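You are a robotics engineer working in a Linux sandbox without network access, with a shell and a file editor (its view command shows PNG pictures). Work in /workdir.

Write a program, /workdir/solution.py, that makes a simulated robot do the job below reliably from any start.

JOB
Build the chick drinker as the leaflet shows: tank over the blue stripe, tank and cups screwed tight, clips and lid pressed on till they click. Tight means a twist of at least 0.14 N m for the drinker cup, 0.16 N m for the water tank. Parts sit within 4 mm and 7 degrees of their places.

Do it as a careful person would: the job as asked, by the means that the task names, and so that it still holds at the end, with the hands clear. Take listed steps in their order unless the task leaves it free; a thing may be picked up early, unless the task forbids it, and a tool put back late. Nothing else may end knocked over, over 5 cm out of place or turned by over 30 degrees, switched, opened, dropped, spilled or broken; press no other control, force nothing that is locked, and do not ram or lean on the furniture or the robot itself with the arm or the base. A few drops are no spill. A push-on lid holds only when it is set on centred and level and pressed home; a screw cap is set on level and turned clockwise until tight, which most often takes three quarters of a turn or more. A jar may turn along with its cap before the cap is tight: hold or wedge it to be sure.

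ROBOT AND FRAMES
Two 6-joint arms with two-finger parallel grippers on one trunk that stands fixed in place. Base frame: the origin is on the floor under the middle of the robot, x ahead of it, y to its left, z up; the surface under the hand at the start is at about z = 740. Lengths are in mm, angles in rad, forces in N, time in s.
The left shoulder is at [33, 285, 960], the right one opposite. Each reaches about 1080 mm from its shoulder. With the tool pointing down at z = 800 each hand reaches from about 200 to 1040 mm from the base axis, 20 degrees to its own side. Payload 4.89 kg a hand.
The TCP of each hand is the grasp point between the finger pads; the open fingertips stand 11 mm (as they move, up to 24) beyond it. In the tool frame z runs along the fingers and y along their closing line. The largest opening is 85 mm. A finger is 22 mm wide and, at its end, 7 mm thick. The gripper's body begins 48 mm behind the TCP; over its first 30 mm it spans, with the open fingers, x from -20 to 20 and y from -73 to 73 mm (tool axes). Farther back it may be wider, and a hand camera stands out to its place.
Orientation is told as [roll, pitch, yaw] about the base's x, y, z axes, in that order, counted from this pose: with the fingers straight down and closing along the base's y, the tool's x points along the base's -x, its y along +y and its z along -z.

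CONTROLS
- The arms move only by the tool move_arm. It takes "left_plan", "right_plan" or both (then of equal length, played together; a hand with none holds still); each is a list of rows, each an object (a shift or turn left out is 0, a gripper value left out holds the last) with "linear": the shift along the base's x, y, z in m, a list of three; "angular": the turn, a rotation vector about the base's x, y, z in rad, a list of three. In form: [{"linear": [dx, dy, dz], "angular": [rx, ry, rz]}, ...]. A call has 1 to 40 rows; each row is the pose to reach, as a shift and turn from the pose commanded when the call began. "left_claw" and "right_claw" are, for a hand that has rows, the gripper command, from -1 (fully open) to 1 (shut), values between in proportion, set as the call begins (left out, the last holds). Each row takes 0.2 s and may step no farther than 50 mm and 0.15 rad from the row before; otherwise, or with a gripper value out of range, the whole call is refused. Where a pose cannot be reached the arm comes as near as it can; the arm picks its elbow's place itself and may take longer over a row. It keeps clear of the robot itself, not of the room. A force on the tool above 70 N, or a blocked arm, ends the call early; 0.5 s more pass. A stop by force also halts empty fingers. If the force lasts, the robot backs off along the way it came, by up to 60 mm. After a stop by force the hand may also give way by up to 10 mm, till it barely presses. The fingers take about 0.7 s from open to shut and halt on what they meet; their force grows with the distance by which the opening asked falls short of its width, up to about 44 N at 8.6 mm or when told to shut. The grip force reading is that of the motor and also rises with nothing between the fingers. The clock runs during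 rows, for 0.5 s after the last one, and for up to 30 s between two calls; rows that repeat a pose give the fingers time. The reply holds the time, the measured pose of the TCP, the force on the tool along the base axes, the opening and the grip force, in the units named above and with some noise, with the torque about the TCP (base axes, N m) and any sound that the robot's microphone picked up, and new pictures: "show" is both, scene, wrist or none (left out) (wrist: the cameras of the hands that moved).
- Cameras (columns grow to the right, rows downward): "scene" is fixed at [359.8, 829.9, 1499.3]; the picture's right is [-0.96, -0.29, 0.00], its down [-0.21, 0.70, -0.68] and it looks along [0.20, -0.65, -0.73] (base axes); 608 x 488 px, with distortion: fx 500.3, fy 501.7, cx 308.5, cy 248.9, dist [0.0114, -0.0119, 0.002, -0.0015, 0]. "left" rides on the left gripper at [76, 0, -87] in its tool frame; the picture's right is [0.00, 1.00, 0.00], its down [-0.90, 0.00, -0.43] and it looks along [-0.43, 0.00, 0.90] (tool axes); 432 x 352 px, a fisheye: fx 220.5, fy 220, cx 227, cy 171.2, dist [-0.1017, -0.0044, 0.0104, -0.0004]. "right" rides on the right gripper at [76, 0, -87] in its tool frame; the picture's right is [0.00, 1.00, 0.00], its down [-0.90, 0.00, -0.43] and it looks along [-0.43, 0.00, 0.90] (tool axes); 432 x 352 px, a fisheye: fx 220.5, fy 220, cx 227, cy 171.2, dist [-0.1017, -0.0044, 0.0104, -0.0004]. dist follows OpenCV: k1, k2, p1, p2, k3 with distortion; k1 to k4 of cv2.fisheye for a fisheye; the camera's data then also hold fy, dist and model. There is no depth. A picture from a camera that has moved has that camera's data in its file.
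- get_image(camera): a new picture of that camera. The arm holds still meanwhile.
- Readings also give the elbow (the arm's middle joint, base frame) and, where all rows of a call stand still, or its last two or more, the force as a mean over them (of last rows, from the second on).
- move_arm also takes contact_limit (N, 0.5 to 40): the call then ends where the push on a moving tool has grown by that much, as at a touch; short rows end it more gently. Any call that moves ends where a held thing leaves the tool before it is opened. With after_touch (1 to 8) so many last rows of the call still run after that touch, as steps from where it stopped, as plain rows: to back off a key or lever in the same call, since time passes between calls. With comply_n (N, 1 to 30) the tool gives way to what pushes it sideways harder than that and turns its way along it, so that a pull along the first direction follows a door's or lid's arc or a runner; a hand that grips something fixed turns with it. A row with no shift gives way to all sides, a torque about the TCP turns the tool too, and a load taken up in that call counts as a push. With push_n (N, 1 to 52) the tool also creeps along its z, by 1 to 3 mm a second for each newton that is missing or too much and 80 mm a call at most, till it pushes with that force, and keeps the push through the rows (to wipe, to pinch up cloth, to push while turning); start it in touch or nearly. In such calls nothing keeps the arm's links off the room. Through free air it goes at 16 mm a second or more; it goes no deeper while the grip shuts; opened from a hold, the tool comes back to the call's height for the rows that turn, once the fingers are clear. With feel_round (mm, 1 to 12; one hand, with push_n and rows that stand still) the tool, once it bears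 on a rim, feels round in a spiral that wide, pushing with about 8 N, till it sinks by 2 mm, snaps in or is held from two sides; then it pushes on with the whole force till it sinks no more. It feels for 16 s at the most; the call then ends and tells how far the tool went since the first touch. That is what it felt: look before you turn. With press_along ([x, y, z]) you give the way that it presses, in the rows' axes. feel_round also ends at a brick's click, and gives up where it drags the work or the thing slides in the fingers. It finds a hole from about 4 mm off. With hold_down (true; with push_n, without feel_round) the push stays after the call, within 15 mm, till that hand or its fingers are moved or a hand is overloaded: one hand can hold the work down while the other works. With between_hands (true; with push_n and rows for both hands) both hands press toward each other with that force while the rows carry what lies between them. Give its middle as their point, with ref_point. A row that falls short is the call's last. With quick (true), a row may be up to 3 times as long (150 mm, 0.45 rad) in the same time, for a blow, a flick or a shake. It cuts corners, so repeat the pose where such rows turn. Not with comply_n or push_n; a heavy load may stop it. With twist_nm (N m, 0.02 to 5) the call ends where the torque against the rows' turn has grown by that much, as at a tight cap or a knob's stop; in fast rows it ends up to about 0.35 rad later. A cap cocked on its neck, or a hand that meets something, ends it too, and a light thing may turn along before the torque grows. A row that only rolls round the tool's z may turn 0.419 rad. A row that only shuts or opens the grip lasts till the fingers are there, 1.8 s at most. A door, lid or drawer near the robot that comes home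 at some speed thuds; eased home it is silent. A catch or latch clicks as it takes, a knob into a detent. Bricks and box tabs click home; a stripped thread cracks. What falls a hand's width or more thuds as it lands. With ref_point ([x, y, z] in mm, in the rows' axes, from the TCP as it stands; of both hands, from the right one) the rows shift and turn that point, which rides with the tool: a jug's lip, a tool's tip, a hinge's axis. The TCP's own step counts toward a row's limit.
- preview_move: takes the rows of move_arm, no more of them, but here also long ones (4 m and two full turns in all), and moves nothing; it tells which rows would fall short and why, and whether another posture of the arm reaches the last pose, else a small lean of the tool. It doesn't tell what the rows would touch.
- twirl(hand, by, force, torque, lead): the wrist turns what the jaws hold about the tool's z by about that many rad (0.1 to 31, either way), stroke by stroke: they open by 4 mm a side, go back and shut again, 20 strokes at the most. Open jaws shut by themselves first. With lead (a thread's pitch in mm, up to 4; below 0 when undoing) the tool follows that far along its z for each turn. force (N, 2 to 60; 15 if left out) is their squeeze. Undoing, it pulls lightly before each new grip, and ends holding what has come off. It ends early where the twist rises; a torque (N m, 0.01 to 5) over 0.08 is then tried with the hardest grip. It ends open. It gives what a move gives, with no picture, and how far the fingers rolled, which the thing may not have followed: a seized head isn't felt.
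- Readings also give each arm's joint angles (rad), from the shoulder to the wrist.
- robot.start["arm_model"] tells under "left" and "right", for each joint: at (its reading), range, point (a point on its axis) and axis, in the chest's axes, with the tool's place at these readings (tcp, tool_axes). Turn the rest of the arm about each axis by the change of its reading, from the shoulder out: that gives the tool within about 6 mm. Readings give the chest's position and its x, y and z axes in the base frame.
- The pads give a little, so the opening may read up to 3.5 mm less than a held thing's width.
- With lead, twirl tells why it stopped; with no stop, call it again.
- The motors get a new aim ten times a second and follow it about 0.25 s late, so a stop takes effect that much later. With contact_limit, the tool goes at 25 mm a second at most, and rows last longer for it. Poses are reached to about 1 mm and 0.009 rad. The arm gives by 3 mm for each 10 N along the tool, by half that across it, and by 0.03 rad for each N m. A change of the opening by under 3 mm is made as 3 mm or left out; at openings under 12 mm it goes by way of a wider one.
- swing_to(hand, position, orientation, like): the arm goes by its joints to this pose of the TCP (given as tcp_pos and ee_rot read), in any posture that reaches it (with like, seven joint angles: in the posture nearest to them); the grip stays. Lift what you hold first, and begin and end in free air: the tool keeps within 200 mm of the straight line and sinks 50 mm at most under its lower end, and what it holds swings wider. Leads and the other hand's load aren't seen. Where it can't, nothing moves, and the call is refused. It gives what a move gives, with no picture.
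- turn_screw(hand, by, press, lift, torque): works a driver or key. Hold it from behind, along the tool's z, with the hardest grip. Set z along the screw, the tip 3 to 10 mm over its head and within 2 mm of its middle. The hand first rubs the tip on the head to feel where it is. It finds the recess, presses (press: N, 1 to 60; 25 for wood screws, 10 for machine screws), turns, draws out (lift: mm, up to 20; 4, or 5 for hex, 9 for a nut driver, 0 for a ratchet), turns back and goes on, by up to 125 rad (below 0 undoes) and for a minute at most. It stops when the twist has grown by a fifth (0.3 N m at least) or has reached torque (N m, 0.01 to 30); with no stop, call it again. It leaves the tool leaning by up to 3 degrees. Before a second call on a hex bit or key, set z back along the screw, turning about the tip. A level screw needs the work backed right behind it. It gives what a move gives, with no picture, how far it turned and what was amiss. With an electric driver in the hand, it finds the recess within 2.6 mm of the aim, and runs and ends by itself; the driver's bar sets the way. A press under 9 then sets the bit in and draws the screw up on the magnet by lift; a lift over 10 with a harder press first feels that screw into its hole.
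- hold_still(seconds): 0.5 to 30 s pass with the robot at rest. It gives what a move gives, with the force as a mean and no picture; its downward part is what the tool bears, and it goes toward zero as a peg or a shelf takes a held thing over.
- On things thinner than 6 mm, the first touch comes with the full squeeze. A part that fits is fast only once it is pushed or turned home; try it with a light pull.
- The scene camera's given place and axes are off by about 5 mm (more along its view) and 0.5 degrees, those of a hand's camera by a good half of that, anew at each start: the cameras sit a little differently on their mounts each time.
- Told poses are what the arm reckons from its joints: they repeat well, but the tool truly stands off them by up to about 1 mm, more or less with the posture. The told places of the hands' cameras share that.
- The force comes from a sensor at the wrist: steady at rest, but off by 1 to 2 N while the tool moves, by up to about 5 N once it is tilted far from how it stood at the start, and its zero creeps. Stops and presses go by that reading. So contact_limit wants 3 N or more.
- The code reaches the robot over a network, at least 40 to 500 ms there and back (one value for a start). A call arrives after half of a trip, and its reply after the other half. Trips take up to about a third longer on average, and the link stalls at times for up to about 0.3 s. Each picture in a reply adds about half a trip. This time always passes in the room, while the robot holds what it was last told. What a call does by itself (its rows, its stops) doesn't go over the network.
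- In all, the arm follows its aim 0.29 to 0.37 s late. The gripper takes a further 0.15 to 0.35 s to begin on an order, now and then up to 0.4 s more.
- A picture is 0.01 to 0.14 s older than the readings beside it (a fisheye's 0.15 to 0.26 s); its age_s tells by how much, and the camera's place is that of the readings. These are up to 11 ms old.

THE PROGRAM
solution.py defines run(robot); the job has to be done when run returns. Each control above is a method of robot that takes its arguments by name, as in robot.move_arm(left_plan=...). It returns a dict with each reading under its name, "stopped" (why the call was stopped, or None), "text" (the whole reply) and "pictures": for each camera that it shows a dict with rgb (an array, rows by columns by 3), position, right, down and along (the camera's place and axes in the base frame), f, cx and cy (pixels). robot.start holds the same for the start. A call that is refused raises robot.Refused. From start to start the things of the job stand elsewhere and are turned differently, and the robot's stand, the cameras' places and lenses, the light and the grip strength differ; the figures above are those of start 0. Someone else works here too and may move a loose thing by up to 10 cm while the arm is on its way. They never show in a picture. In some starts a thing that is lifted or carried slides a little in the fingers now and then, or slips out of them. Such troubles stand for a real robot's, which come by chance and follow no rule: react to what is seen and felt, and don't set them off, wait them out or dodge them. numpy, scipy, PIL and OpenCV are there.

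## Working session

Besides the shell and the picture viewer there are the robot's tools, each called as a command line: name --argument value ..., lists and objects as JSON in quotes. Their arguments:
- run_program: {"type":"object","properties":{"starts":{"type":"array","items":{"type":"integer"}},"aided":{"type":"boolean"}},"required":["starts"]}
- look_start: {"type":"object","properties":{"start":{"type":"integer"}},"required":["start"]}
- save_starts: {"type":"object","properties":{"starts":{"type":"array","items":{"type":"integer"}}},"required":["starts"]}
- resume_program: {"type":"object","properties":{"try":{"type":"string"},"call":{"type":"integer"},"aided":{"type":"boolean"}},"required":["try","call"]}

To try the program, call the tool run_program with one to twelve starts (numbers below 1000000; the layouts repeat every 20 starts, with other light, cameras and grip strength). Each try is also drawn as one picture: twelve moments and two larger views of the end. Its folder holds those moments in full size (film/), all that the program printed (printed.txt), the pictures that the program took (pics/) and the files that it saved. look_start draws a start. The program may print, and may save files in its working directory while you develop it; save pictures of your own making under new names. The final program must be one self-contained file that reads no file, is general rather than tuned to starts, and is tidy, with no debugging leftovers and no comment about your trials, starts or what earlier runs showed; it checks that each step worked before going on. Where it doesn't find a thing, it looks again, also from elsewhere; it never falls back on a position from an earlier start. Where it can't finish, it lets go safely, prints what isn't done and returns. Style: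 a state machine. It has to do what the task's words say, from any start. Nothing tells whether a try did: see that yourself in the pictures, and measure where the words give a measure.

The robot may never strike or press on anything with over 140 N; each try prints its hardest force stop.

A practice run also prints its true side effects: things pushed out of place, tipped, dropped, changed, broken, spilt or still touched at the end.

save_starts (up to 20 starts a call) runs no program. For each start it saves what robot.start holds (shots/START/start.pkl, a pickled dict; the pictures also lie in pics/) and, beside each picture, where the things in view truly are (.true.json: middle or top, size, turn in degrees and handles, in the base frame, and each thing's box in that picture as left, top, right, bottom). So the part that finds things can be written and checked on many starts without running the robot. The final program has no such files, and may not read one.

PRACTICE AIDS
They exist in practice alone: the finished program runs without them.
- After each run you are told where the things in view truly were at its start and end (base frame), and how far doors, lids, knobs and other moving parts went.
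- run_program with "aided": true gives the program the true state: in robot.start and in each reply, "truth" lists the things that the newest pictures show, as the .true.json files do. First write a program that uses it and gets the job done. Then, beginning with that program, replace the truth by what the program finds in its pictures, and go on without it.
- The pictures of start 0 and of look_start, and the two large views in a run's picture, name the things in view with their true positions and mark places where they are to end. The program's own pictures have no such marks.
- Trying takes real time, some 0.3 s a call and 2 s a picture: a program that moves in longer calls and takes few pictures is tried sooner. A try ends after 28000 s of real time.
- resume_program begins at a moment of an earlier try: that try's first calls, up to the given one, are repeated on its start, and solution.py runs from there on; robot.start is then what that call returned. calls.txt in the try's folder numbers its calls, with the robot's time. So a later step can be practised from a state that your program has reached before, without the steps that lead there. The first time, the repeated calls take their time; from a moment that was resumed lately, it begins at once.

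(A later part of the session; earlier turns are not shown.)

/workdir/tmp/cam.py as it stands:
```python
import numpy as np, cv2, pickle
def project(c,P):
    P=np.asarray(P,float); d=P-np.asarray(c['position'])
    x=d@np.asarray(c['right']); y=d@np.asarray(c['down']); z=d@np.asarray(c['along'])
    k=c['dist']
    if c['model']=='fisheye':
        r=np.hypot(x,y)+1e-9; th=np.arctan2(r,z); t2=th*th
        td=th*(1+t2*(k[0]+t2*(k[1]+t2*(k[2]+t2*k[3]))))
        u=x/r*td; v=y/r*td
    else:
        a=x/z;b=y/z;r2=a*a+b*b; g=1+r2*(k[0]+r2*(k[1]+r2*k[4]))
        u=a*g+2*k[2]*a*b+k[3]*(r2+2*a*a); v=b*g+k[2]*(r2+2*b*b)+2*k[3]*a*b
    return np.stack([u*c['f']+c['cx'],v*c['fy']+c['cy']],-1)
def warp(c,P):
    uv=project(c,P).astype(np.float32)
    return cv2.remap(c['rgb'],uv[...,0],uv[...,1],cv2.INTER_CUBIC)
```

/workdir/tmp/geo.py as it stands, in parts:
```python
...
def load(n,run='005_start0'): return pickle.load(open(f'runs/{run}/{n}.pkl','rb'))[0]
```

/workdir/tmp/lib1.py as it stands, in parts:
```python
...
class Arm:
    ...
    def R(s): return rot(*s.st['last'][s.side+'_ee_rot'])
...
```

```bash
cd /workdir && cat tmp/geo.py && ls tmp runs && ls shots/0 shots/0/* | head -40
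```

```text
import sys; sys.path.insert(0,'tmp')
from cam import *
from scipy.spatial.transform import Rotation as Rot
from scipy.optimize import least_squares
from scipy.ndimage import map_coordinates, gaussian_filter
def B(x0,x1,y0,y1,z0,z1,n=None,skip=''): return ('b',np.array([x0,y0,z0],float),np.array([x1,y1,z1],float),n or (6,6,6),skip)
def C(x,y,r,z0,z1,which='tbs',solid=True): return ('c',np.array([x,y],float),r,z0,z1,which,solid)
def samples(prims,eye):
    P=[];T=[]
    for p in prims:
        if p[0]=='b':
            lo,hi=p[1],p[2]
            for a in range(3):
                b,c=(a+1)%3,(a+2)%3; n=p[3][a]
                for sb in (lo,hi):
                    for sc in (lo,hi):
                        q=np.zeros((n,3)); q[:,a]=lo[a]+(hi[a]-lo[a])*np.linspace(.15,.85,n); q[:,b]=sb[b]; q[:,c]=sc[c]
                        if 'b' in p[4] and a!=2 and (sb if b==2 else sc) is lo: continue
                        P.append(q); T.append(np.tile(np.eye(3)[a],(n,1)))
        else:
            _,c,r,z0,z1,w,_=p; a=np.linspace(0,2*np.pi,32,endpoint=False)
            for z,k in ((z1,'t'),(z0,'b')):
                if k in w:
                    P.append(np.c_[c[0]+r*np.cos(a),c[1]+r*np.sin(a),np.full(32,z)]); T.append(np.c_[-np.sin(a),np.cos(a),0*a])
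            if 's' in w:
                d=eye[:2]-c; D=np.linalg.norm(d); al=np.arccos(min(1,r/D)); a0=np.arctan2(d[1],d[0])
                for s in (-1,1):
                    z=z0+(z1-z0)*np.linspace(.2,.8,5)
                    if D<r*1.5: z=z*np.nan
                    P.append(np.c_[np.full(5,c[0]+r*np.cos(a0+s*al)),np.full(5,c[1]+r*np.sin(a0+s*al)),z]); T.append(np.tile([0,0,1.],(5,1)))
    return np.vstack(P),np.vstack(T)
def hidden(prims,P,eye):
    d=eye-P; h=np.isnan(P).any(1); e=0.08
    with np.errstate(all='ignore'):
      for p in prims:
        if p[0]=='b':
            t0=(p[1]+e-P)/d; t1=(p[2]-e-P)/d
            a=np.minimum(t0,t1).max(1); b=np.maximum(t0,t1).min(1)
        else:
            if not p[6]: continue
            q=P[:,:2]-p[1]; A=(d[:,:2]**2).sum(1); Bq=(q*d[:,:2]).sum(1); Cq=(q*q).sum(1)-(p[2]-e)**2
            s=np.sqrt(Bq*Bq-A*Cq); t0=(p[3]+e-P[:,2])/d[:,2]; t1=(p[4]-e-P[:,2])/d[:,2]
            a=np.maximum((-Bq-s)/A,np.minimum(t0,t1)); b=np.minimum((-Bq+s)/A,np.maximum(t0,t1))
        h|=(b>np.maximum(a,0))&(a<1)
    return h
def corrected(c,k):
    A=np.array([c['right'],c['down'],c['along']]).T
    c=dict(c); c['position']=np.array(c['position'])+A@k[:3]; A=A@Rot.from_rotvec(k[3:6]/100).as_matrix()
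    c['right'],c['down'],c['along']=A.T; return c
def search(c,uv,n,reach):
    if 'img' not in c: c['img']=gaussian_filter(c['rgb'].astype(float),(0.6,0.6,0))
    s=np.arange(-reach-1,reach+1.01,0.5); t=np.c_[-n[:,1],n[:,0]]
    pr=0
    for o in (-1,0,1):
        q=uv[:,None]+s[None,:,None]*n[:,None]+o*t[:,None]
        pr=pr+np.stack([map_coordinates(c['img'][...,k],[q[...,1],q[...,0]],order=1) for k in range(3)],-1)/3
    g=np.linalg.norm(pr[:,2:]-pr[:,:-2],axis=-1); s=s[1:-1]
    i=np.argmax(g[:,1:-1],1)+1; r=np.arange(len(i)); a,b,cc=g[r,i-1],g[r,i],g[r,i+1]
    ok=(b>=a)&(b>=cc)&(b>7)
    return s[i]+0.5*0.5*(a-cc)/np.minimum(a-2*b+cc,-1e-6),ok
def pose(x,y,z,yaw): return Rot.from_euler('z',yaw,degrees=True).as_matrix(),np.array([x,y,z])
def fit(par,free,views,reaches=(6,4,3,2,2,1.5),draw=None):
    # views: list of (cam, side, objfn) objfn(par)->(prims,R,t)
    def cam(p,c,side): return corrected(c,np.array([p[side+str(i)] for i in range(6)]))
    def proj(p,c,side,fn):
        cc=cam(p,c,side); pr,R,t=fn(p); eye=R.T@(cc['position']-t); P,T=samples(pr,eye)
        return cc,pr,R,t,eye,P,T,project(cc,P@R.T+t)
    for reach in reaches:
        M=[]
        for c,side,fn in views:
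            cc,pr,R,t,eye,P,T,uv=proj(par,c,side,fn)
            tt=project(cc,(P+T)@R.T+t)-uv; L=np.linalg.norm(tt,axis=1); n=np.c_[-tt[:,1],tt[:,0]]/L[:,None]
            v=~hidden(pr,P,eye)&(L>0.3)&(np.hypot(uv[:,0]-c['cx'],uv[:,1]-c['cy'])<165)&(uv[:,1]>8)&((uv[:,1]<203)|((abs(uv[:,0]-c['cx'])<60)&(uv[:,1]<260)))
            i=np.where(v)[0]; o,ok=search(c,uv[i],n[i],reach); i=i[ok]; M.append((i,uv[i]+n[i]*o[ok,None],n[i]))
        def res(x):
            p=dict(par); p.update(zip(free,x))
            return np.concatenate([((proj(p,c,s,fn)[-1][i]-q)*n).sum(1) for (c,s,fn),(i,q,n) in zip(views,M)]+[(x-x0)*0.05])
        x0=np.array([par[k] for k in free],float)
        r=least_squares(lambda x:np.nan_to_num(res(x)),x0,loss='cauchy',f_scale=max(0.4,reach/5),max_nfev=12); par.update(zip(free,r.x))
    print('rms',np.median(abs(r.fun)),{k:round(float(par[k]),2) for k in free})
    if draw:
        out=[]
        for c,side,fn in views:
            cc,pr,R,t,eye,P,T,uv=proj(par,c,side,fn); v=~hidden(pr,P,eye)
            h=draw; im=c['rgb'][171-h:171+h,227-h:227+h,::-1]; im=cv2.resize((255*(im/255.)**0.65).astype(np.uint8),(400,400),interpolation=cv2.INTER_CUBIC)
            for q in uv[v]: cv2.circle(im,tuple(np.round((q-[227-h,171-h]+0.5)*200/h-0.5).astype(int).tolist()),1,(255,0,255),-1)
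            out.append(im)
        while len(out)%4: out.append(np.zeros_like(out[0]))
        cv2.imwrite('tmp/c.png',np.vstack([np.hstack(out[i:i+4]) for i in range(0,len(out),4)]))
    return par
def load(n,run='005_start0'): return pickle.load(open(f'runs/{run}/{n}.pkl','rb'))[0]
runs:
002_start1
003_start0
004_start0
005_start0
006_start0
007_start0
008_start0
009_start0
010_start0
011_start0
012_start21
012_start22
012_start23
012_start25
012_start26
012_start30
013_start21
013_start23
013_start25
013_start30

tmp:
c.png
c1.png
c2.png
c3.png
cam.py
col.py
crop.py
g1.py
g2.py
g3.py
geo.py
l0.png
l1.png
l2.png
leaf.py
lib0.py
lib1.py
log.sh
m0.png
m12.png
m18.png
m6.png
par1.pkl
survey.py
shots/0/start.pkl

shots/0:
pics
start.pkl

shots/0/pics:
000_left.json
000_left.png
000_left.true.json
000_right.json
000_right.png
000_right.true.json
000_scene.json
000_scene.png
000_scene.true.json
```

View /workdir/start0/pics/000_scene.png

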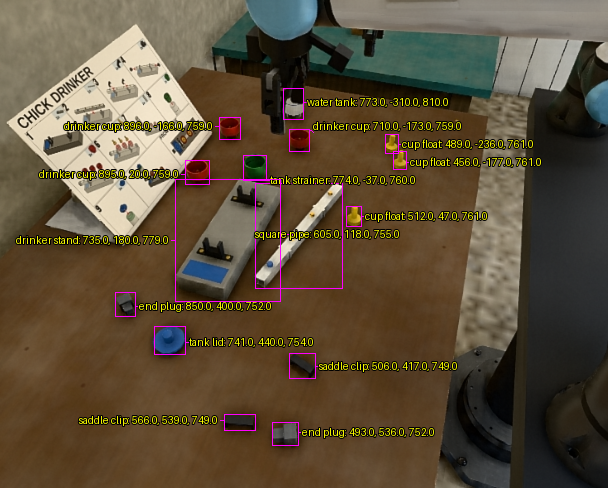

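```bash
cd /workdir && cat tmp/survey.py tmp/col.py tmp/g2.py | head -150; ls runs/005_start0 runs/004_start0 runs/003_start0; cat shots/0/pics/000_scene.true.json | head -c 3000
```

```text
import pickle, json, numpy as np, cv2
ims=[]
for s in range(20):
    d=pickle.load(open(f'shots/{s}/start.pkl','rb'))
    p=d['pictures']
    print(s, 'scene',p['scene']['position'],p['scene']['rgb'].shape,p['scene']['f'],p['scene']['model'],'| hand',p['left']['rgb'].shape,p['left']['f'],p['left']['model'], 'L',d['left_tcp_pos'],'R',d['right_tcp_pos'], d['chest position'])
    T={}
    for c in ['scene','left','right']:
        for t in json.load(open(f'shots/{s}/pics/000_{c}.true.json'))['things']:
            T[(t['name'],tuple(t['centre']))]=t
    print('   ',len(T),'; '.join(f"{k[0].split()[-1]} {int(k[1][0])},{int(k[1][1])},{int(k[1][2])} y{int(t['yaw'])}" for k,t in sorted(T.items())))
    ims.append(cv2.resize(p['scene']['rgb'],(608,488))[:,:,::-1])
for i in range(0,20,6):
    g=ims[i:i+6]
    while len(g)<6: g.append(np.zeros_like(ims[0]))
    cv2.imwrite(f'tmp/m{i}.png',np.vstack([np.hstack(g[:3]),np.hstack(g[3:])]))
import sys,json; sys.path.insert(0,'tmp')
from cam import *
from collections import defaultdict
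D=defaultdict(list)
for s in range(20):
    d=pickle.load(open(f'shots/{s}/start.pkl','rb'))
    for side in('left','right'):
        c=d['pictures'][side]; im=cv2.GaussianBlur(c['rgb'].astype(np.float32),(0,0),0.8)+4
        a=np.log(im[...,0]/im[...,1]); b=np.log(im[...,2]/im[...,1]); l=np.log(im[...,1])
        m=(a>0.1)&(a<0.7)&(b<-0.2)&(l>3.3); m[200:]=0
        t=np.array([np.median(x[m]) for x in (a,b,l)]); D['table abs'].append(t)
        F=np.stack([a,b,l],-1)-t
        D['table'].extend(F[m][::200])
        for th in json.load(open(f'shots/{s}/pics/000_{side}.true.json'))['things']:
            P=np.array(th['centre']); n=th['name']
            if n=='drinker stand': P[2]=780
            if n in('square pipe','end plug','saddle clip'): P[2]+=6
            u,v=project(c,P)
            if 10<v<200 and 50<u<400: D[n].append(F[int(round(v)),int(round(u))])
        for u,v in((227,320),(130,290)): D['gripper'].append(F[v,u])
np.set_printoptions(precision=2,suppress=True,linewidth=200)
for k,v in D.items(): print(k,len(v),np.percentile(v,[2,15,50,85,98],axis=0).T.tolist().__repr__()[:0],*[np.percentile(np.array(v)[:,i],[2,15,50,85,98]) for i in range(3)])
ims=[pickle.load(open(f'shots/{s}/start.pkl','rb'))['pictures'][c]['rgb'][:260,:,::-1] for s,c in((3,'left'),(5,'left'),(6,'left'),(7,'left'),(9,'left'),(13,'right'),(14,'left'),(17,'left'),(18,'right'))]
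cv2.imwrite('tmp/c.png',np.vstack([np.hstack(ims[i:i+3]) for i in(0,3,6)]))
import sys; sys.path.insert(0,'tmp')
from g1 import *
par=pickle.load(open('tmp/par1.pkl','rb'))
par.update(fh=3,sh=1.5,H=40,r1=-69.5,r2=69.5,rw=3,ct=28.5,bt=30,pw=11,
 gx=492,gy=535.5,gyaw=-156,gh=12,g0=-18,g1=2,g2=18,gs=8,
 kx=565,ky=538.5,kyaw=-77,kw=7,kl=22.5,kt=19,kb=15,ki=18.5,k2x=505,k2y=416.5,k2yaw=71,
 lx=740,ly=439.5,lr=27,l0=6,l1=10,lk=9,lt=28,lr0=23)
def pipe(p):
    w=p['pw']; pr=[B(-160,160,-w,w,0,2*w,(40,5,4),'b'),C(p['b'],0,p['br'],2*w,p['bt'],'ts')]+[C(p[k],0,p['cr'],2*w,p['ct'],'ts') for k in ('c1','c2','c3')]
    pr+=[B(p[k]-p['rw'],p[k]+p['rw'],a,a+3,0,2*w,(1,2,4),'b') for k in ('r1','r2') for a in (-14,11)]
    return (pr,*pose(p['px'],p['py'],740,p['pyaw']))
def plug(p):
    h,s=p['gh'],p['gs']
    return ([B(-p['g1'],-p['g0'],-h,h,0,2*h,None,'b'),B(-p['g2'],-p['g1'],-s,s,h-s,h+s)],*pose(p['gx'],p['gy'],740,p['gyaw']))
def clipm(p):
    w=p['kw']; return [B(-w,w,-p['kl'],p['kl'],p['kb'],p['kt'],(4,12,0)),B(-w,w,-p['kl'],-p['ki'],0,p['kt'],(4,0,5),'b'),B(-w,w,p['ki'],p['kl'],0,p['kt'],(4,0,5),'b')]
def clip(p): return (clipm(p),*pose(p['kx'],p['ky'],740,p['kyaw']))
def clip2(p): return (clipm(p),*pose(p['k2x'],p['k2y'],740,p['k2yaw']))
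def lid(p): return ([C(0,0,p['lr'],p['l0'],p['l1'],'tb'),C(0,0,p['lk'],p['l1'],p['lt'],'ts')],*pose(p['lx'],p['ly'],740,0))
V=[(load(f'sad{i}'),'L',stand) for i in range(5)]+[(load(f'pipe{i}'),'L',pipe) for i in range(5)]
par=fit(par,[k for k in par if k[0] not in 'Rgkl'],V,(3,2,2))
V=[(load(f'plug{i}'),'L',plug) for i in range(3)]+[(load(f'clip{i}'),'L',clip) for i in range(2)]+[(load('clip2'),'L',clip2)]+[(load(f'lid{i}'),'L',lid) for i in range(2)]
par=fit(par,[k for k in par if k[0] in 'gkl'],V,(5,4,3,2,2),draw=50)
runs/003_start0:
calls.txt
film
film.png
leaf0.pkl
leaf1.pkl
pics
printed.txt
solution.py

runs/004_start0:
calls.txt
film
film.png
leaf0.pkl
leaf1.pkl
leaf10.pkl
leaf11.pkl
leaf2.pkl
leaf3.pkl
leaf4.pkl
leaf5.pkl
leaf6.pkl
leaf7.pkl
leaf8.pkl
leaf9.pkl
pics
printed.txt
solution.py

runs/005_start0:
calls.txt
clip0.pkl
clip1.pkl
clip2.pkl
cup0.pkl
cup1.pkl
film
film.png
flo0.pkl
flo1.pkl
lid0.pkl
lid1.pkl
pics
pipe0.pkl
pipe1.pkl
pipe2.pkl
pipe3.pkl
pipe4.pkl
plug0.pkl
plug1.pkl
plug2.pkl
printed.txt
sad0.pkl
sad1.pkl
sad2.pkl
sad3.pkl
sad4.pkl
solution.py
str0.pkl
str1.pkl
tank0.pkl
tank1.pkl
{"time_s": 0.0, "things": [{"name": "square pipe", "centre": [605.0, 118.0, 755.0], "size": [320.0, 28.0, 30.0], "yaw": -102.0, "tilt": 0, "foot_top_z": [740.0, 770.0], "box": [255, 183, 342, 288]}, {"name": "end plug", "centre": [493.0, 536.0, 752.0], "size": [36.0, 24.0, 24.0], "yaw": -156.0, "tilt": 0, "foot_top_z": [740.0, 764.0], "box": [272, 422, 298, 445]}, {"name": "end plug", "centre": [850.0, 400.0, 752.0], "size": [36.0, 24.0, 24.0], "yaw": -40.0, "tilt": 0, "foot_top_z": [740.0, 764.0], "box": [115, 292, 135, 316]}, {"name": "cup float", "centre": [489.0, -236.0, 761.0], "size": [30.0, 30.0, 42.0], "yaw": -19.0, "tilt": 0, "foot_top_z": [740.0, 782.0], "box":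 [385, 134, 398, 153]}, {"name": "cup float", "centre": [456.0, -177.0, 761.0], "size": [30.0, 30.0, 42.0], "yaw": 147.0, "tilt": 0, "foot_top_z": [740.0, 782.0], "box": [393, 151, 406, 169]}, {"name": "cup float", "centre": [512.0, 47.0, 761.0], "size": [30.0, 30.0, 42.0], "yaw": 167.0, "tilt": 0, "foot_top_z": [740.0, 782.0], "box": [346, 206, 361, 226]}, {"name": "tank strainer", "centre": [774.0, -37.0, 760.0], "size": [54.0, 54.0, 40.0], "yaw": -86.0, "tilt": 0, "foot_top_z": [740.0, 780.0], "box": [243, 155, 266, 180]}, {"name": "saddle clip", "centre": [566.0, 539.0, 749.0], "size": [14.0, 45.0, 19.0], "yaw": -77.0, "tilt": 0, "foot_top_z": [740.0, 759.0], "box": [224, 414, 255, 430]}, {"name": "saddle clip", "centre": [506.0, 417.0, 749.0], "size": [14.0, 45.0, 19.0], "yaw": 71.0, "tilt": 0, "foot_top_z": [740.0, 759.0], "box": [289, 353, 315, 378]}, {"name": "drinker cup", "centre": [895.0, 20.0, 759.0], "size": [50.0, 50.0, 38.0], "yaw": -5.0, "tilt": 0, "foot_top_z": [740.0, 778.0], "box": [185, 160, 209, 184]}, {"name": "drinker cup", "centre": [896.0, -166.0, 759.0], "size": [50.0, 50.0, 38.0], "yaw": 116.0, "tilt": 0, "foot_top_z": [740.0, 778.0], "box": [219, 117, 240, 139]}, {"name": "drinker cup", "centre": [710.0, -173.0, 759.0], "size": [50.0, 50.0, 38.0], "yaw": 72.0, "tilt": 0, "foot_top_z": [740.0, 778.0], "box": [289, 129, 309, 151]}, {"name": "water tank", "centre": [773.0, -310.0, 810.0], "size": [54.0, 54.0, 140.0], "yaw": 59.0, "tilt": 0, "foot_top_z": [740.0, 880.0], "box": [283, 88, 303, 119]}, {"name": "tank lid", "centre": [741.0, 440.0, 754.0], "size": [54.0, 54.0, 28.0], "yaw": 132.0, "tilt": 0, "foot_top_z": [740.0, 768.0], "box": [154, 326, 185, 354]}, {"name": "drinker stand", "centre": [735.0, 180.0, 779.0], "size": [300.0, 100.0, 78.0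], "yaw": -90.0, "tilt": 0, "foot_top_z": [740.0, 818.0], "box": [175, 179, 280, 301]}]}
```

```bash
cd /workdir && cat > tmp/lay.py <<'E'
import pickle, json, numpy as np
L={}
for s in range(20):
    T={}
    for c in ['scene','left','right']:
        for t in json.load(open(f'shots/{s}/pics/000_{c}.true.json'))['things']:
            T[(t['name'],tuple(t['centre']))]=t
    L[s]=list(T.values())
if __name__=='__main__':
    for s in range(20):
        print(s,len(L[s]),' '.join(f"{t['name'].split()[-1][:4]}({int(t['centre'][0])},{int(t['centre'][1])})" for t in sorted(L[s],key=lambda t:t['name'].split()[-1])))
E
python tmp/lay.py; python - <<'E'
import pickle,cv2,numpy as np
ims=[pickle.load(open(f'/workdir/shots/{s}/start.pkl','rb'))['pictures'][c]['rgb'][:,:,::-1] for s,c in((3,'left'),(5,'right'),(7,'left'),(9,'right'))]
cv2.imwrite('/workdir/tmp/c.png',np.vstack([np.hstack(ims[i:i+2]) for i in(0,2)]))
for s in range(20):
    d=pickle.load(open(f'/workdir/shots/{s}/start.pkl','rb'))
    print(s,d['left_tcp_pos'],d['right_tcp_pos'],d['pictures']['left']['rgb'].shape,d['pictures']['left']['f'],end=' | ')
E
```

```text
0 15 clip(566,539) clip(506,417) cup(895,20) cup(896,-166) cup(710,-173) floa(489,-236) floa(456,-177) floa(512,47) lid(741,440) pipe(605,118) plug(493,536) plug(850,400) stan(735,180) stra(774,-37) tank(773,-310)
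1 15 clip(834,375) clip(695,508) cup(520,89) cup(752,-276) cup(840,-208) floa(494,-205) floa(846,-56) floa(588,-56) lid(596,374) pipe(649,100) plug(535,203) plug(779,428) stan(735,180) stra(760,-127) tank(761,-26)
2 15 clip(830,317) clip(785,183) cup(560,198) cup(787,-88) cup(684,-74) floa(813,34) floa(567,-7) floa(887,-235) lid(594,538) pipe(375,31) plug(652,430) plug(504,489) stan(685,130) stra(702,-338) tank(550,77)
3 15 clip(542,296) clip(698,643) cup(677,-34) cup(771,-155) cup(739,-277) floa(703,-102) floa(885,19) floa(901,-180) lid(754,492) pipe(628,328) plug(491,459) plug(635,540) stan(735,230) stra(582,75) tank(787,-72)
4 15 clip(747,142) clip(977,352) cup(722,5) cup(746,-269) cup(953,-287) floa(614,14) floa(719,93) floa(866,-23) lid(705,387) pipe(557,224) plug(898,472) plug(603,505) stan(835,230) stra(942,153) tank(905,-153)
5 15 clip(580,470) clip(591,385) cup(979,-105) cup(490,-239) cup(590,192) floa(585,-109) floa(670,24) floa(666,-213) lid(715,523) pipe(445,59) plug(469,385) plug(537,297) stan(685,230) stra(812,-95) tank(703,-53)
6 15 clip(770,296) clip(568,546) cup(718,-77) cup(612,-223) cup(797,216) floa(725,-193) floa(533,-85) floa(536,160) lid(844,439) pipe(442,389) plug(688,470) plug(516,458) stan(685,280) stra(710,34) tank(606,79)
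7 15 clip(961,62) clip(781,363) cup(876,-267) cup(891,-161) cup(639,-216) floa(589,69) floa(855,-400) floa(627,-396) lid(868,348) pipe(704,64) plug(966,192) plug(690,381) stan(835,80) stra(790,-195) tank(1027,-277)
8 16 clip(889,250) clip(653,421) cup(676,-133) cup(840,-197) cup(604,-246) floa(703,-226) floa(816,-268) floa(445,-266) leaf(1005,-70) lid(717,338) pipe(536,145) plug(880,326) plug(490,343) stan(735,80) stra(688,-326) tank(833,-87)
9 15 clip(723,212) clip(925,172) cup(963,99) cup(715,-388) cup(978,-316) floa(670,125) floa(816,-221) floa(785,-164) lid(984,304) pipe(601,21) plug(592,170) plug(605,339) stan(835,80) stra(833,-300) tank(698,-188)
10 15 clip(630,526) clip(688,423) cup(522,49) cup(758,-98) cup(493,-70) floa(829,158) floa(893,11) floa(822,-97) lid(713,589) pipe(500,198) plug(816,387) plug(584,451) stan(735,180) stra(733,-225) tank(633,-280)
11 16 clip(570,207) clip(681,416) cup(821,-221) cup(730,-116) cup(553,-208) floa(492,33) floa(753,-47) floa(463,-46) leaf(993,201) lid(767,383) pipe(482,370) plug(751,536) plug(690,559) stan(735,180) stra(717,-355) tank(610,5)
12 15 clip(641,425) clip(824,495) cup(868,-130) cup(982,189) cup(882,-50) floa(642,-47) floa(749,77) floa(720,-93) lid(1103,424) pipe(727,279) plug(876,603) plug(956,302) stan(835,230) stra(749,3) tank(657,-263)
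13 15 clip(805,418) clip(717,492) cup(903,-95) cup(877,24) cup(555,133) floa(884,140) floa(549,39) floa(511,-115) lid(902,312) pipe(669,272) plug(807,606) plug(514,483) stan(785,230) stra(741,-28) tank(992,-163)
14 15 clip(887,522) clip(930,377) cup(686,237) cup(948,180) cup(868,-119) floa(675,-255) floa(628,-194) floa(784,-177) lid(574,484) pipe(600,259) plug(962,251) plug(972,537) stan(835,230) stra(708,124) tank(774,-41)
15 15 clip(763,284) clip(903,453) cup(701,-402) cup(746,-183) cup(660,-248) floa(596,-47) floa(661,-320) floa(915,-288) lid(823,298) pipe(586,277) plug(917,303) plug(757,468) stan(785,80) stra(892,-109) tank(880,144)
16 15 clip(516,379) clip(400,204) cup(548,-219) cup(727,-236) cup(641,-401) floa(495,-278) floa(700,-167) floa(671,-97) lid(739,466) pipe(570,158) plug(615,360) plug(452,333) stan(685,130) stra(479,-37) tank(794,-30)
17 15 clip(830,534) clip(709,545) cup(483,-44) cup(834,65) cup(653,131) floa(606,-153) floa(921,-51) floa(734,-173) lid(911,521) pipe(542,301) plug(891,239) plug(690,457) stan(785,280) stra(792,-99) tank(890,-152)
18 15 clip(797,287) clip(674,390) cup(660,33) cup(878,-149) cup(860,-244) floa(696,-129) floa(589,-98) floa(757,-48) lid(876,506) pipe(740,172) plug(742,401) plug(991,480) stan(885,230) stra(952,-8) tank(853,20)
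19 15 clip(555,561) clip(706,441) cup(745,-1) cup(667,-102) cup(865,-233) floa(581,-105) floa(762,-210) floa(443,39) lid(635,523) pipe(590,271) plug(708,542) plug(506,616) stan(735,230) stra(812,-113) tank(848,120)
0 [607.1, 172.7, 1066.9] [559.6, -249.3, 1000.2] (352, 432, 3) 220.5 | 1 [564.9, 211.1, 1039.4] [596.3, -251.7, 1034.6] (352, 432, 3) 220.5 | 2 [517.7, 214.4, 1043.1] [515.7, -220.9, 1098.7] (352, 432, 3) 220.5 | 3 [662.5, 417.7, 1086.8] [538.9, -153.2, 1051.8] (352, 432, 3) 220.5 | 4 [718.7, 362.9, 1006.1] [540.7, -147.1, 1013.4] (352, 432, 3) 220.5 | 5 [527.7, 186.8, 1090.4] [562.9, -286.1, 993.0] (352, 432, 3) 220.5 | 6 [579.8, 414.7, 1062.3] [544.9, -131.5, 1004.1] (352, 432, 3) 220.5 | 7 [540.2, 148.7, 1045.2] [610.6, -421.8, 1007.3] (352, 432, 3) 220.5 | 8 [644.0, 116.4, 1002.8] [523.4, -370.7, 1079.6] (352, 432, 3) 220.5 | 9 [596.3, 295.3, 1022.5] [378.9, -627.1, 1021.5] (352, 432, 3) 220.5 | 10 [579.2, 326.6, 1005.8] [693.8, -248.8, 1001.7] (352, 432, 3) 220.5 | 11 [652.0, 205.0, 1072.2] [524.2, -197.4, 1035.8] (352, 432, 3) 220.5 | 12 [605.8, 242.4, 1081.8] [624.1, -249.0, 1073.9] (352, 432, 3) 220.5 | 13 [655.6, 297.2, 1072.4] [543.7, -133.9, 1074.1] (352, 432, 3) 220.5 | 14 [589.7, 372.9, 1016.8] [644.4, -213.2, 1036.9] (352, 432, 3) 220.5 | 15 [556.1, 282.4, 1033.5] [608.2, -290.7, 1074.0] (352, 432, 3) 220.5 | 16 [527.1, 190.7, 1053.9] [621.6, -340.5, 1022.0] (352, 432, 3) 220.5 | 17 [579.6, 306.5, 1038.8] [652.2, -208.1, 1050.1] (352, 432, 3) 220.5 | 18 [611.3, 236.9, 996.3] [643.4, -176.7, 1058.9] (352, 432, 3) 220.5 | 19 [536.5, 287.1, 1099.5] [571.7, -170.1, 1024.5] (352, 432, 3) 220.5 | 
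```

View /workdir/tmp/c.png

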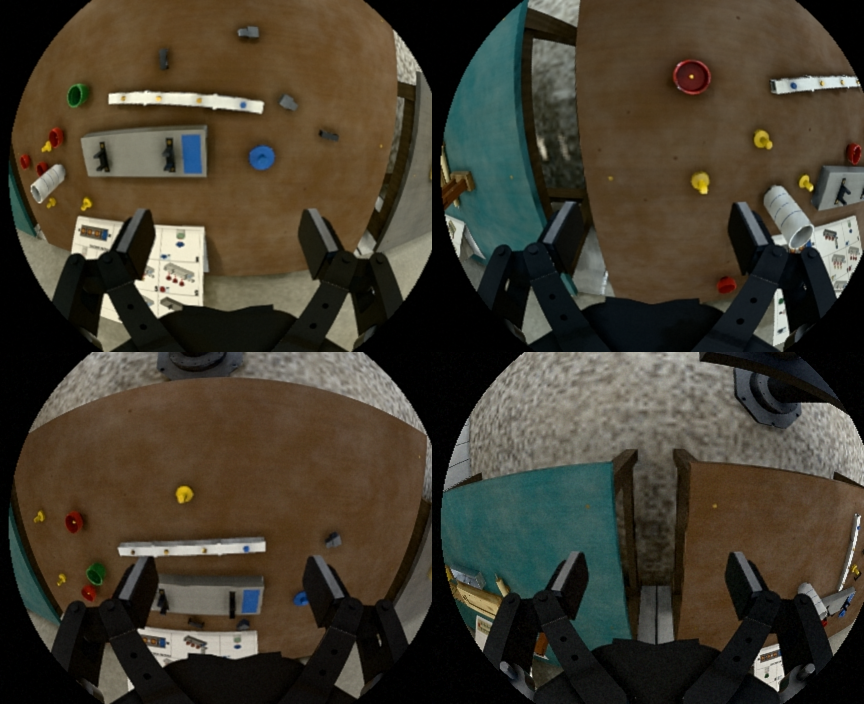

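```bash
cd /workdir && cat tmp/g1.py | head -30; python - <<'E'
import pickle,cv2,numpy as np
out=[]
for n in 'cup0 cup1 flo1 tank0 tank1 str1 lid1 plug1 clip1 sad1 sad3 pipe3'.split():
    c=pickle.load(open(f'runs/005_start0/{n}.pkl','rb'))[0]
    h=60
    im=c['rgb'][171-h:171+h,227-h:227+h,::-1]
    out.append(cv2.resize((255*(im/255.)**0.7).astype(np.uint8),(300,300),interpolation=cv2.INTER_CUBIC))
cv2.imwrite('tmp/c.png',np.vstack([np.hstack(out[i:i+4]) for i in(0,4,8)]))
print({k:round(float(v),2) for k,v in pickle.load(open('tmp/par1.pkl','rb')).items()})
E
```

```text
import sys; sys.path.insert(0,'tmp')
from geo import *
par={f'{s}{i}':0. for s in 'LR' for i in range(6)}
par.update(sx=735,sy=180,syaw=-90,H=36,s1=-75,s2=85,sw=7,fl=37,fh=4,pi=11.5,po=18.5,seat=56,top=78,scr=30,sr=4.5,sh=2,st0=-142,st1=-100,stw=40,
  px=605,py=118,pyaw=-102,pw=11,b=-120,c1=-35,c2=45,c3=125,r1=-65,r2=75,rw=2.5,br=5.5,cr=4.5)
def stand(p):
    pr=[B(-150,150,-50,50,0,p['H'],(12,6,0),'b'),B(p['st0'],p['st1'],-p['stw'],p['stw'],p['H'],p['H']+0.2,(5,8,0),'b')]
    for s in (p['s1'],p['s2']):
        a,b=s-p['sw'],s+p['sw']
        pr+=[B(a,b,-p['fl'],p['fl'],p['H'],p['H']+p['fh'],(3,8,0)),B(a,b,-p['pi'],p['pi'],p['H'],p['seat'],(3,4,0),'b')]
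        for g in (-1,1):
            pr+=[B(a,b,*sorted([g*p['pi'],g*p['po']]),p['H'],p['top'],(4,2,6),'b'),C(s,g*p['scr'],p['sr'],p['H'],p['H']+p['fh']+p['sh'],'t')]
    return (pr,*pose(p['sx'],p['sy'],740,p['syaw']))
def pipe(p):
    w=p['pw']; pr=[B(-160,160,-w,w,0,2*w,(40,5,4)),C(p['b'],0,p['br'],2*w,30,'ts')]+[C(p[k],0,p['cr'],2*w,30,'ts') for k in ('c1','c2','c3')]
    pr+=[B(p[k]-p['rw'],p[k]+p['rw'],-14,14,0,2*w,(1,8,4),'b') for k in ('r1','r2')]
    return (pr,*pose(p['px'],p['py'],740,p['pyaw']))
V=[(load(f'sad{i}'),'L',stand) for i in range(5)]+[(load(f'pipe{i}'),'L',pipe) for i in range(5)]
if __name__=='__main__':
    par=fit(par,[f'L{i}' for i in range(6)]+['H'],V,(8,6,4))
    par=fit(par,[k for k in par if k[0]!='R'],V,(8,6,5,4,3,2,2),draw=110)
    pickle.dump(par,open('tmp/par1.pkl','wb'))
{'L0': -1.44, 'L1': -0.93, 'L2': -3.21, 'L3': 0.97, 'L4': -0.28, 'L5': -0.49, 'R0': 0.0, 'R1': 0.0, 'R2': 0.0, 'R3': 0.0, 'R4': 0.0, 'R5': 0.0, 'sx': 733.42, 'sy': 179.43, 'syaw': -90.02, 'H': 39.29, 's1': -79.98, 's2': 79.94, 'sw': 6.78, 'fl': 36.5, 'fh': 0.45, 'pi': 11.52, 'po': 17.77, 'seat': 55.37, 'top': 77.28, 'scr': 28.07, 'sr': 3.81, 'sh': 4.02, 'st0': -139.89, 'st1': -103.86, 'stw': 40.36, 'px': 603.24, 'py': 117.82, 'pyaw': -102.46, 'pw': 10.67, 'b': -121.39, 'c1': -40.02, 'c2': 40.57, 'c3': 119.43, 'r1': -65.91, 'r2': 72.58, 'rw': 0.0, 'br': 5.53, 'cr': 4.37}
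```

View /workdir/tmp/c.png

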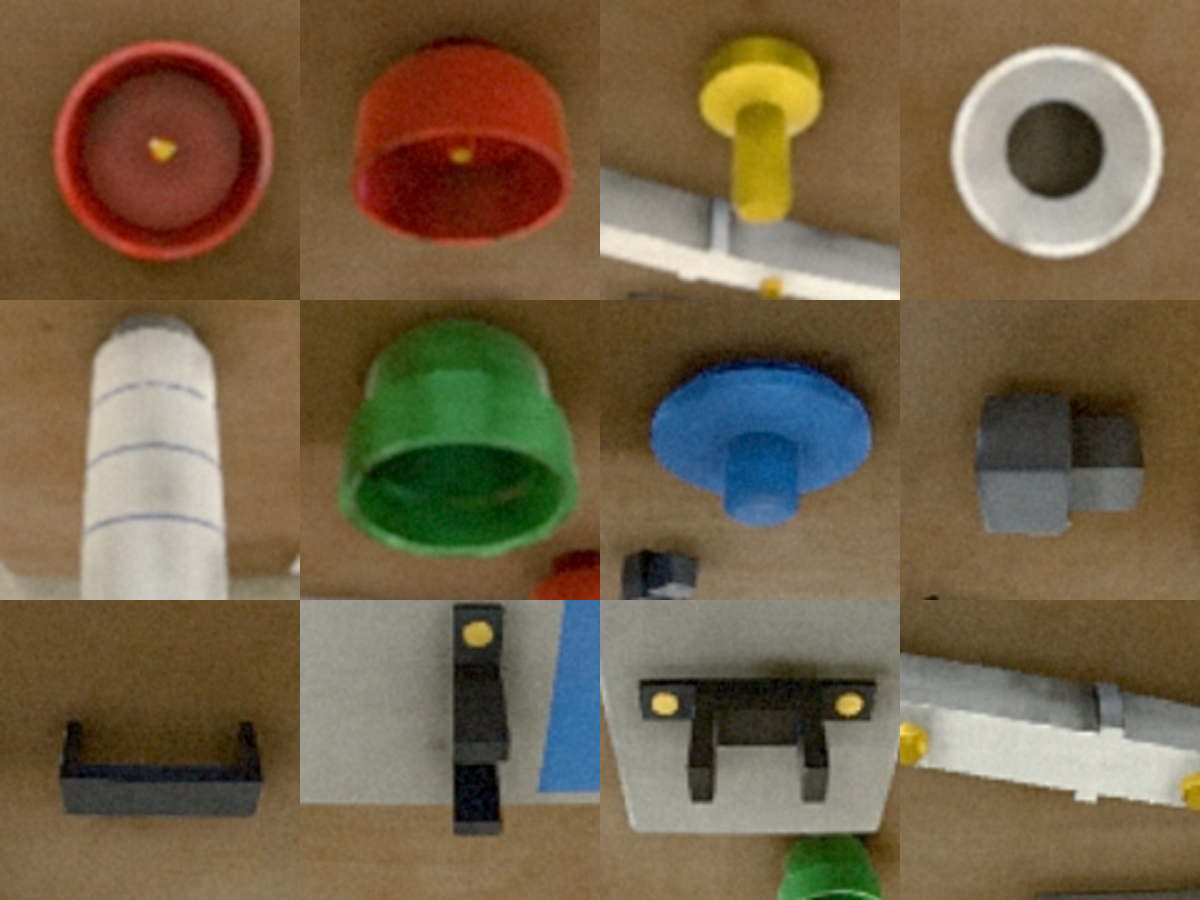

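```bash
cd /workdir && python - <<'E'
import pickle,json,glob,numpy as np,sys
sys.path.insert(0,'tmp')
from scipy.spatial.transform import Rotation as Rot
R0=np.diag([-1.,1.,-1.])
for s in (0,3,7,12,19):
    d=pickle.load(open(f'shots/{s}/start.pkl','rb'))
    for side in('left','right'):
        c=d['pictures'][side]; R=Rot.from_euler('xyz',d[side+'_ee_rot']).as_matrix()@R0
        print(s,side,np.round(R.T@(np.array(c['position'])-d[side+'_tcp_pos']),1),np.round(R.T@c['along'],3),c['f'],c['fy'],c['cx'],c['cy'],c['dist'],c['model'])
print([k for k in d],[k for k in c])
for f in sorted(glob.glob('runs/01[23]*/pics/*left.json'))[::3][:6]:
    j=json.load(open(f)); print(f,{k:j[k] for k in j if k in('f','fx','cx','cy','dist','model','size')})
print(j)
E
grep -h -i -E "heard|twist|rolled|stopped|reach|touch" runs/0*/log.txt runs/0*/printed.txt 2>/dev/null | sed 's/.*| \(.*\) | /\1 | /' | sed 's/[0-9.-]\+/N/g' | cut -c1-220 | sort | uniq -c | sort -rn | head -24
```

```text
0 left [ 77.2  -0.7 -86.1] [-0.428 -0.     0.904] 220.5 220.0 227.0 171.2 [-0.1017 -0.0044  0.0104 -0.0004] fisheye
0 right [ 77.4   0.1 -86.9] [-0.429 -0.001  0.904] 220.5 220.0 227.0 171.2 [-0.1017 -0.0044  0.0104 -0.0004] fisheye
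3 left [ 76.8  -0.8 -86.1] [-0.432 -0.001  0.902] 220.5 220.0 227.0 171.2 [-0.1017 -0.0044  0.0104 -0.0004] fisheye
3 right [ 76.6   0.  -86.8] [-0.432 -0.001  0.902] 220.5 220.0 227.0 171.2 [-0.1017 -0.0044  0.0104 -0.0004] fisheye
7 left [ 75.6   0.4 -86.1] [-0.43  -0.002  0.903] 220.5 220.0 227.0 171.2 [-0.1017 -0.0044  0.0104 -0.0004] fisheye
7 right [ 75.7  -0.2 -86.7] [-0.43  -0.001  0.903] 220.5 220.0 227.0 171.2 [-0.1017 -0.0044  0.0104 -0.0004] fisheye
12 left [ 75.2  -0.7 -86.2] [-0.428 -0.001  0.904] 220.5 220.0 227.0 171.2 [-0.1017 -0.0044  0.0104 -0.0004] fisheye
12 right [ 76.   -0.4 -87. ] [-0.428 -0.     0.904] 220.5 220.0 227.0 171.2 [-0.1017 -0.0044  0.0104 -0.0004] fisheye
19 left [ 76.6  -0.7 -86.3] [-0.431  0.001  0.903] 220.5 220.0 227.0 171.2 [-0.1017 -0.0044  0.0104 -0.0004] fisheye
19 right [ 76.9   0.  -86.7] [-0.43  -0.     0.903] 220.5 220.0 227.0 171.2 [-0.1017 -0.0044  0.0104 -0.0004] fisheye
['stopped', 'text', 'clock', 'left_tcp_pos', 'left_ee_rot', 'left_wrist_force', 'left_wrist_torque', 'left_gripper_width', 'left_grasp_force', 'left_joint angles', 'left_elbow', 'right_tcp_pos', 'right_ee_rot', 'right_wrist_force', 'right_wrist_torque', 'right_gripper_width', 'right_grasp_force', 'right_joint angles', 'right_elbow', 'chest position', 'chest axes', 'pictures', 'arm_model'] ['position', 'right', 'down', 'along', 'f', 'cx', 'cy', 'fy', 'dist', 'model', 'age_s', 'rgb']
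runs/012_start21/pics/000_left.json {'f': 220.5, 'cx': 227.0, 'cy': 171.2, 'dist': [-0.1017, -0.0044, 0.0104, -0.0004], 'model': 'fisheye'}
runs/012_start25/pics/000_left.json {'f': 220.5, 'cx': 227.0, 'cy': 171.2, 'dist': [-0.1017, -0.0044, 0.0104, -0.0004], 'model': 'fisheye'}
runs/013_start21/pics/000_left.json {'f': 220.5, 'cx': 227.0, 'cy': 171.2, 'dist': [-0.1017, -0.0044, 0.0104, -0.0004], 'model': 'fisheye'}
runs/013_start30/pics/000_left.json {'f': 220.5, 'cx': 227.0, 'cy': 171.2, 'dist': [-0.1017, -0.0044, 0.0104, -0.0004], 'model': 'fisheye'}
{'position': [547.1, 305.7, 1081.5], 'right': [0.0011, 1.0, -0.0013], 'down': [0.9031, -0.0004, 0.4293], 'along': [0.4293, -0.0017, -0.9031], 'f': 220.5, 'cx': 227.0, 'cy': 171.2, 'fy': 220.0, 'dist': [-0.1017, -0.0044, 0.0104, -0.0004], 'model': 'fisheye', 'age_s': 0.206}
      4 stopped in row N (right hand): the force on the tool changed by as muc | []
      4 stopped in row N (left hand): the force on the tool changed by as much as was asked; the commanded pose now lies on the row's line, as far along as the tool got | ["stopped in row N (left hand): the force on the tool cha
      4 stopped in row N (left hand): the force on the tool changed by as muc | []
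      4  | ['heard: snap']
      3 stopped in row N (left hand): the force on the tool changed by as much | []
      2 the twist at the wrist rose to the torque asked for | ['fingers rolled: N', 'strokes: N', 'stopped: the twist at the wrist rose to the torque asked for']
      2  | ['the right tool went since the first touch: [N, N, N]']
      2  | ['right hand out of reach, approached as far as the arm can: row N (row N: joint N at its end (N is at the shoulder); short by N mm and N rad)']
      2  | ['fingers rolled: N', 'strokes: N']
      1 {'stopped': None, 'text': 'left hand would fall short: row N (row N: joint N at its end (N is at the shoulder); short by N mm and N rad; no clear posture reaches the last pose from here)', 'left hand would fall short': '
      1 the jaws are shut, and hold nothing | ['stops so far: N, the hardest at N N', 'fingers rolled: N', 'strokes: N', 'stopped: the jaws are shut, and hold nothing']
      1 stopped in row N (right hand): the force on the tool changed by as muc | ['heard: thud', 'stops so far: N, the hardest at N N']
      1 stopped in row N (right hand): the force on the tool changed by as mu | []
      1 stopped in row N (left hand): the force on the tool changed by as much | ['heard: pop']
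      1 dict_keys(['stopped', 'text', 'taken', 'truth', 'pictures'])
      1 dict_keys(['stopped', 'text', 'clock', 'left_tcp_pos', 'left_ee_rot', 'left_wrist_force', 'left_wrist_torque', 'left_gripper_width', 'left_grasp_force', 'left_joint angles', 'left_elbow', 'right_tcp_pos', 'right_ee_rot',
      1  | ['heard: pop']
```

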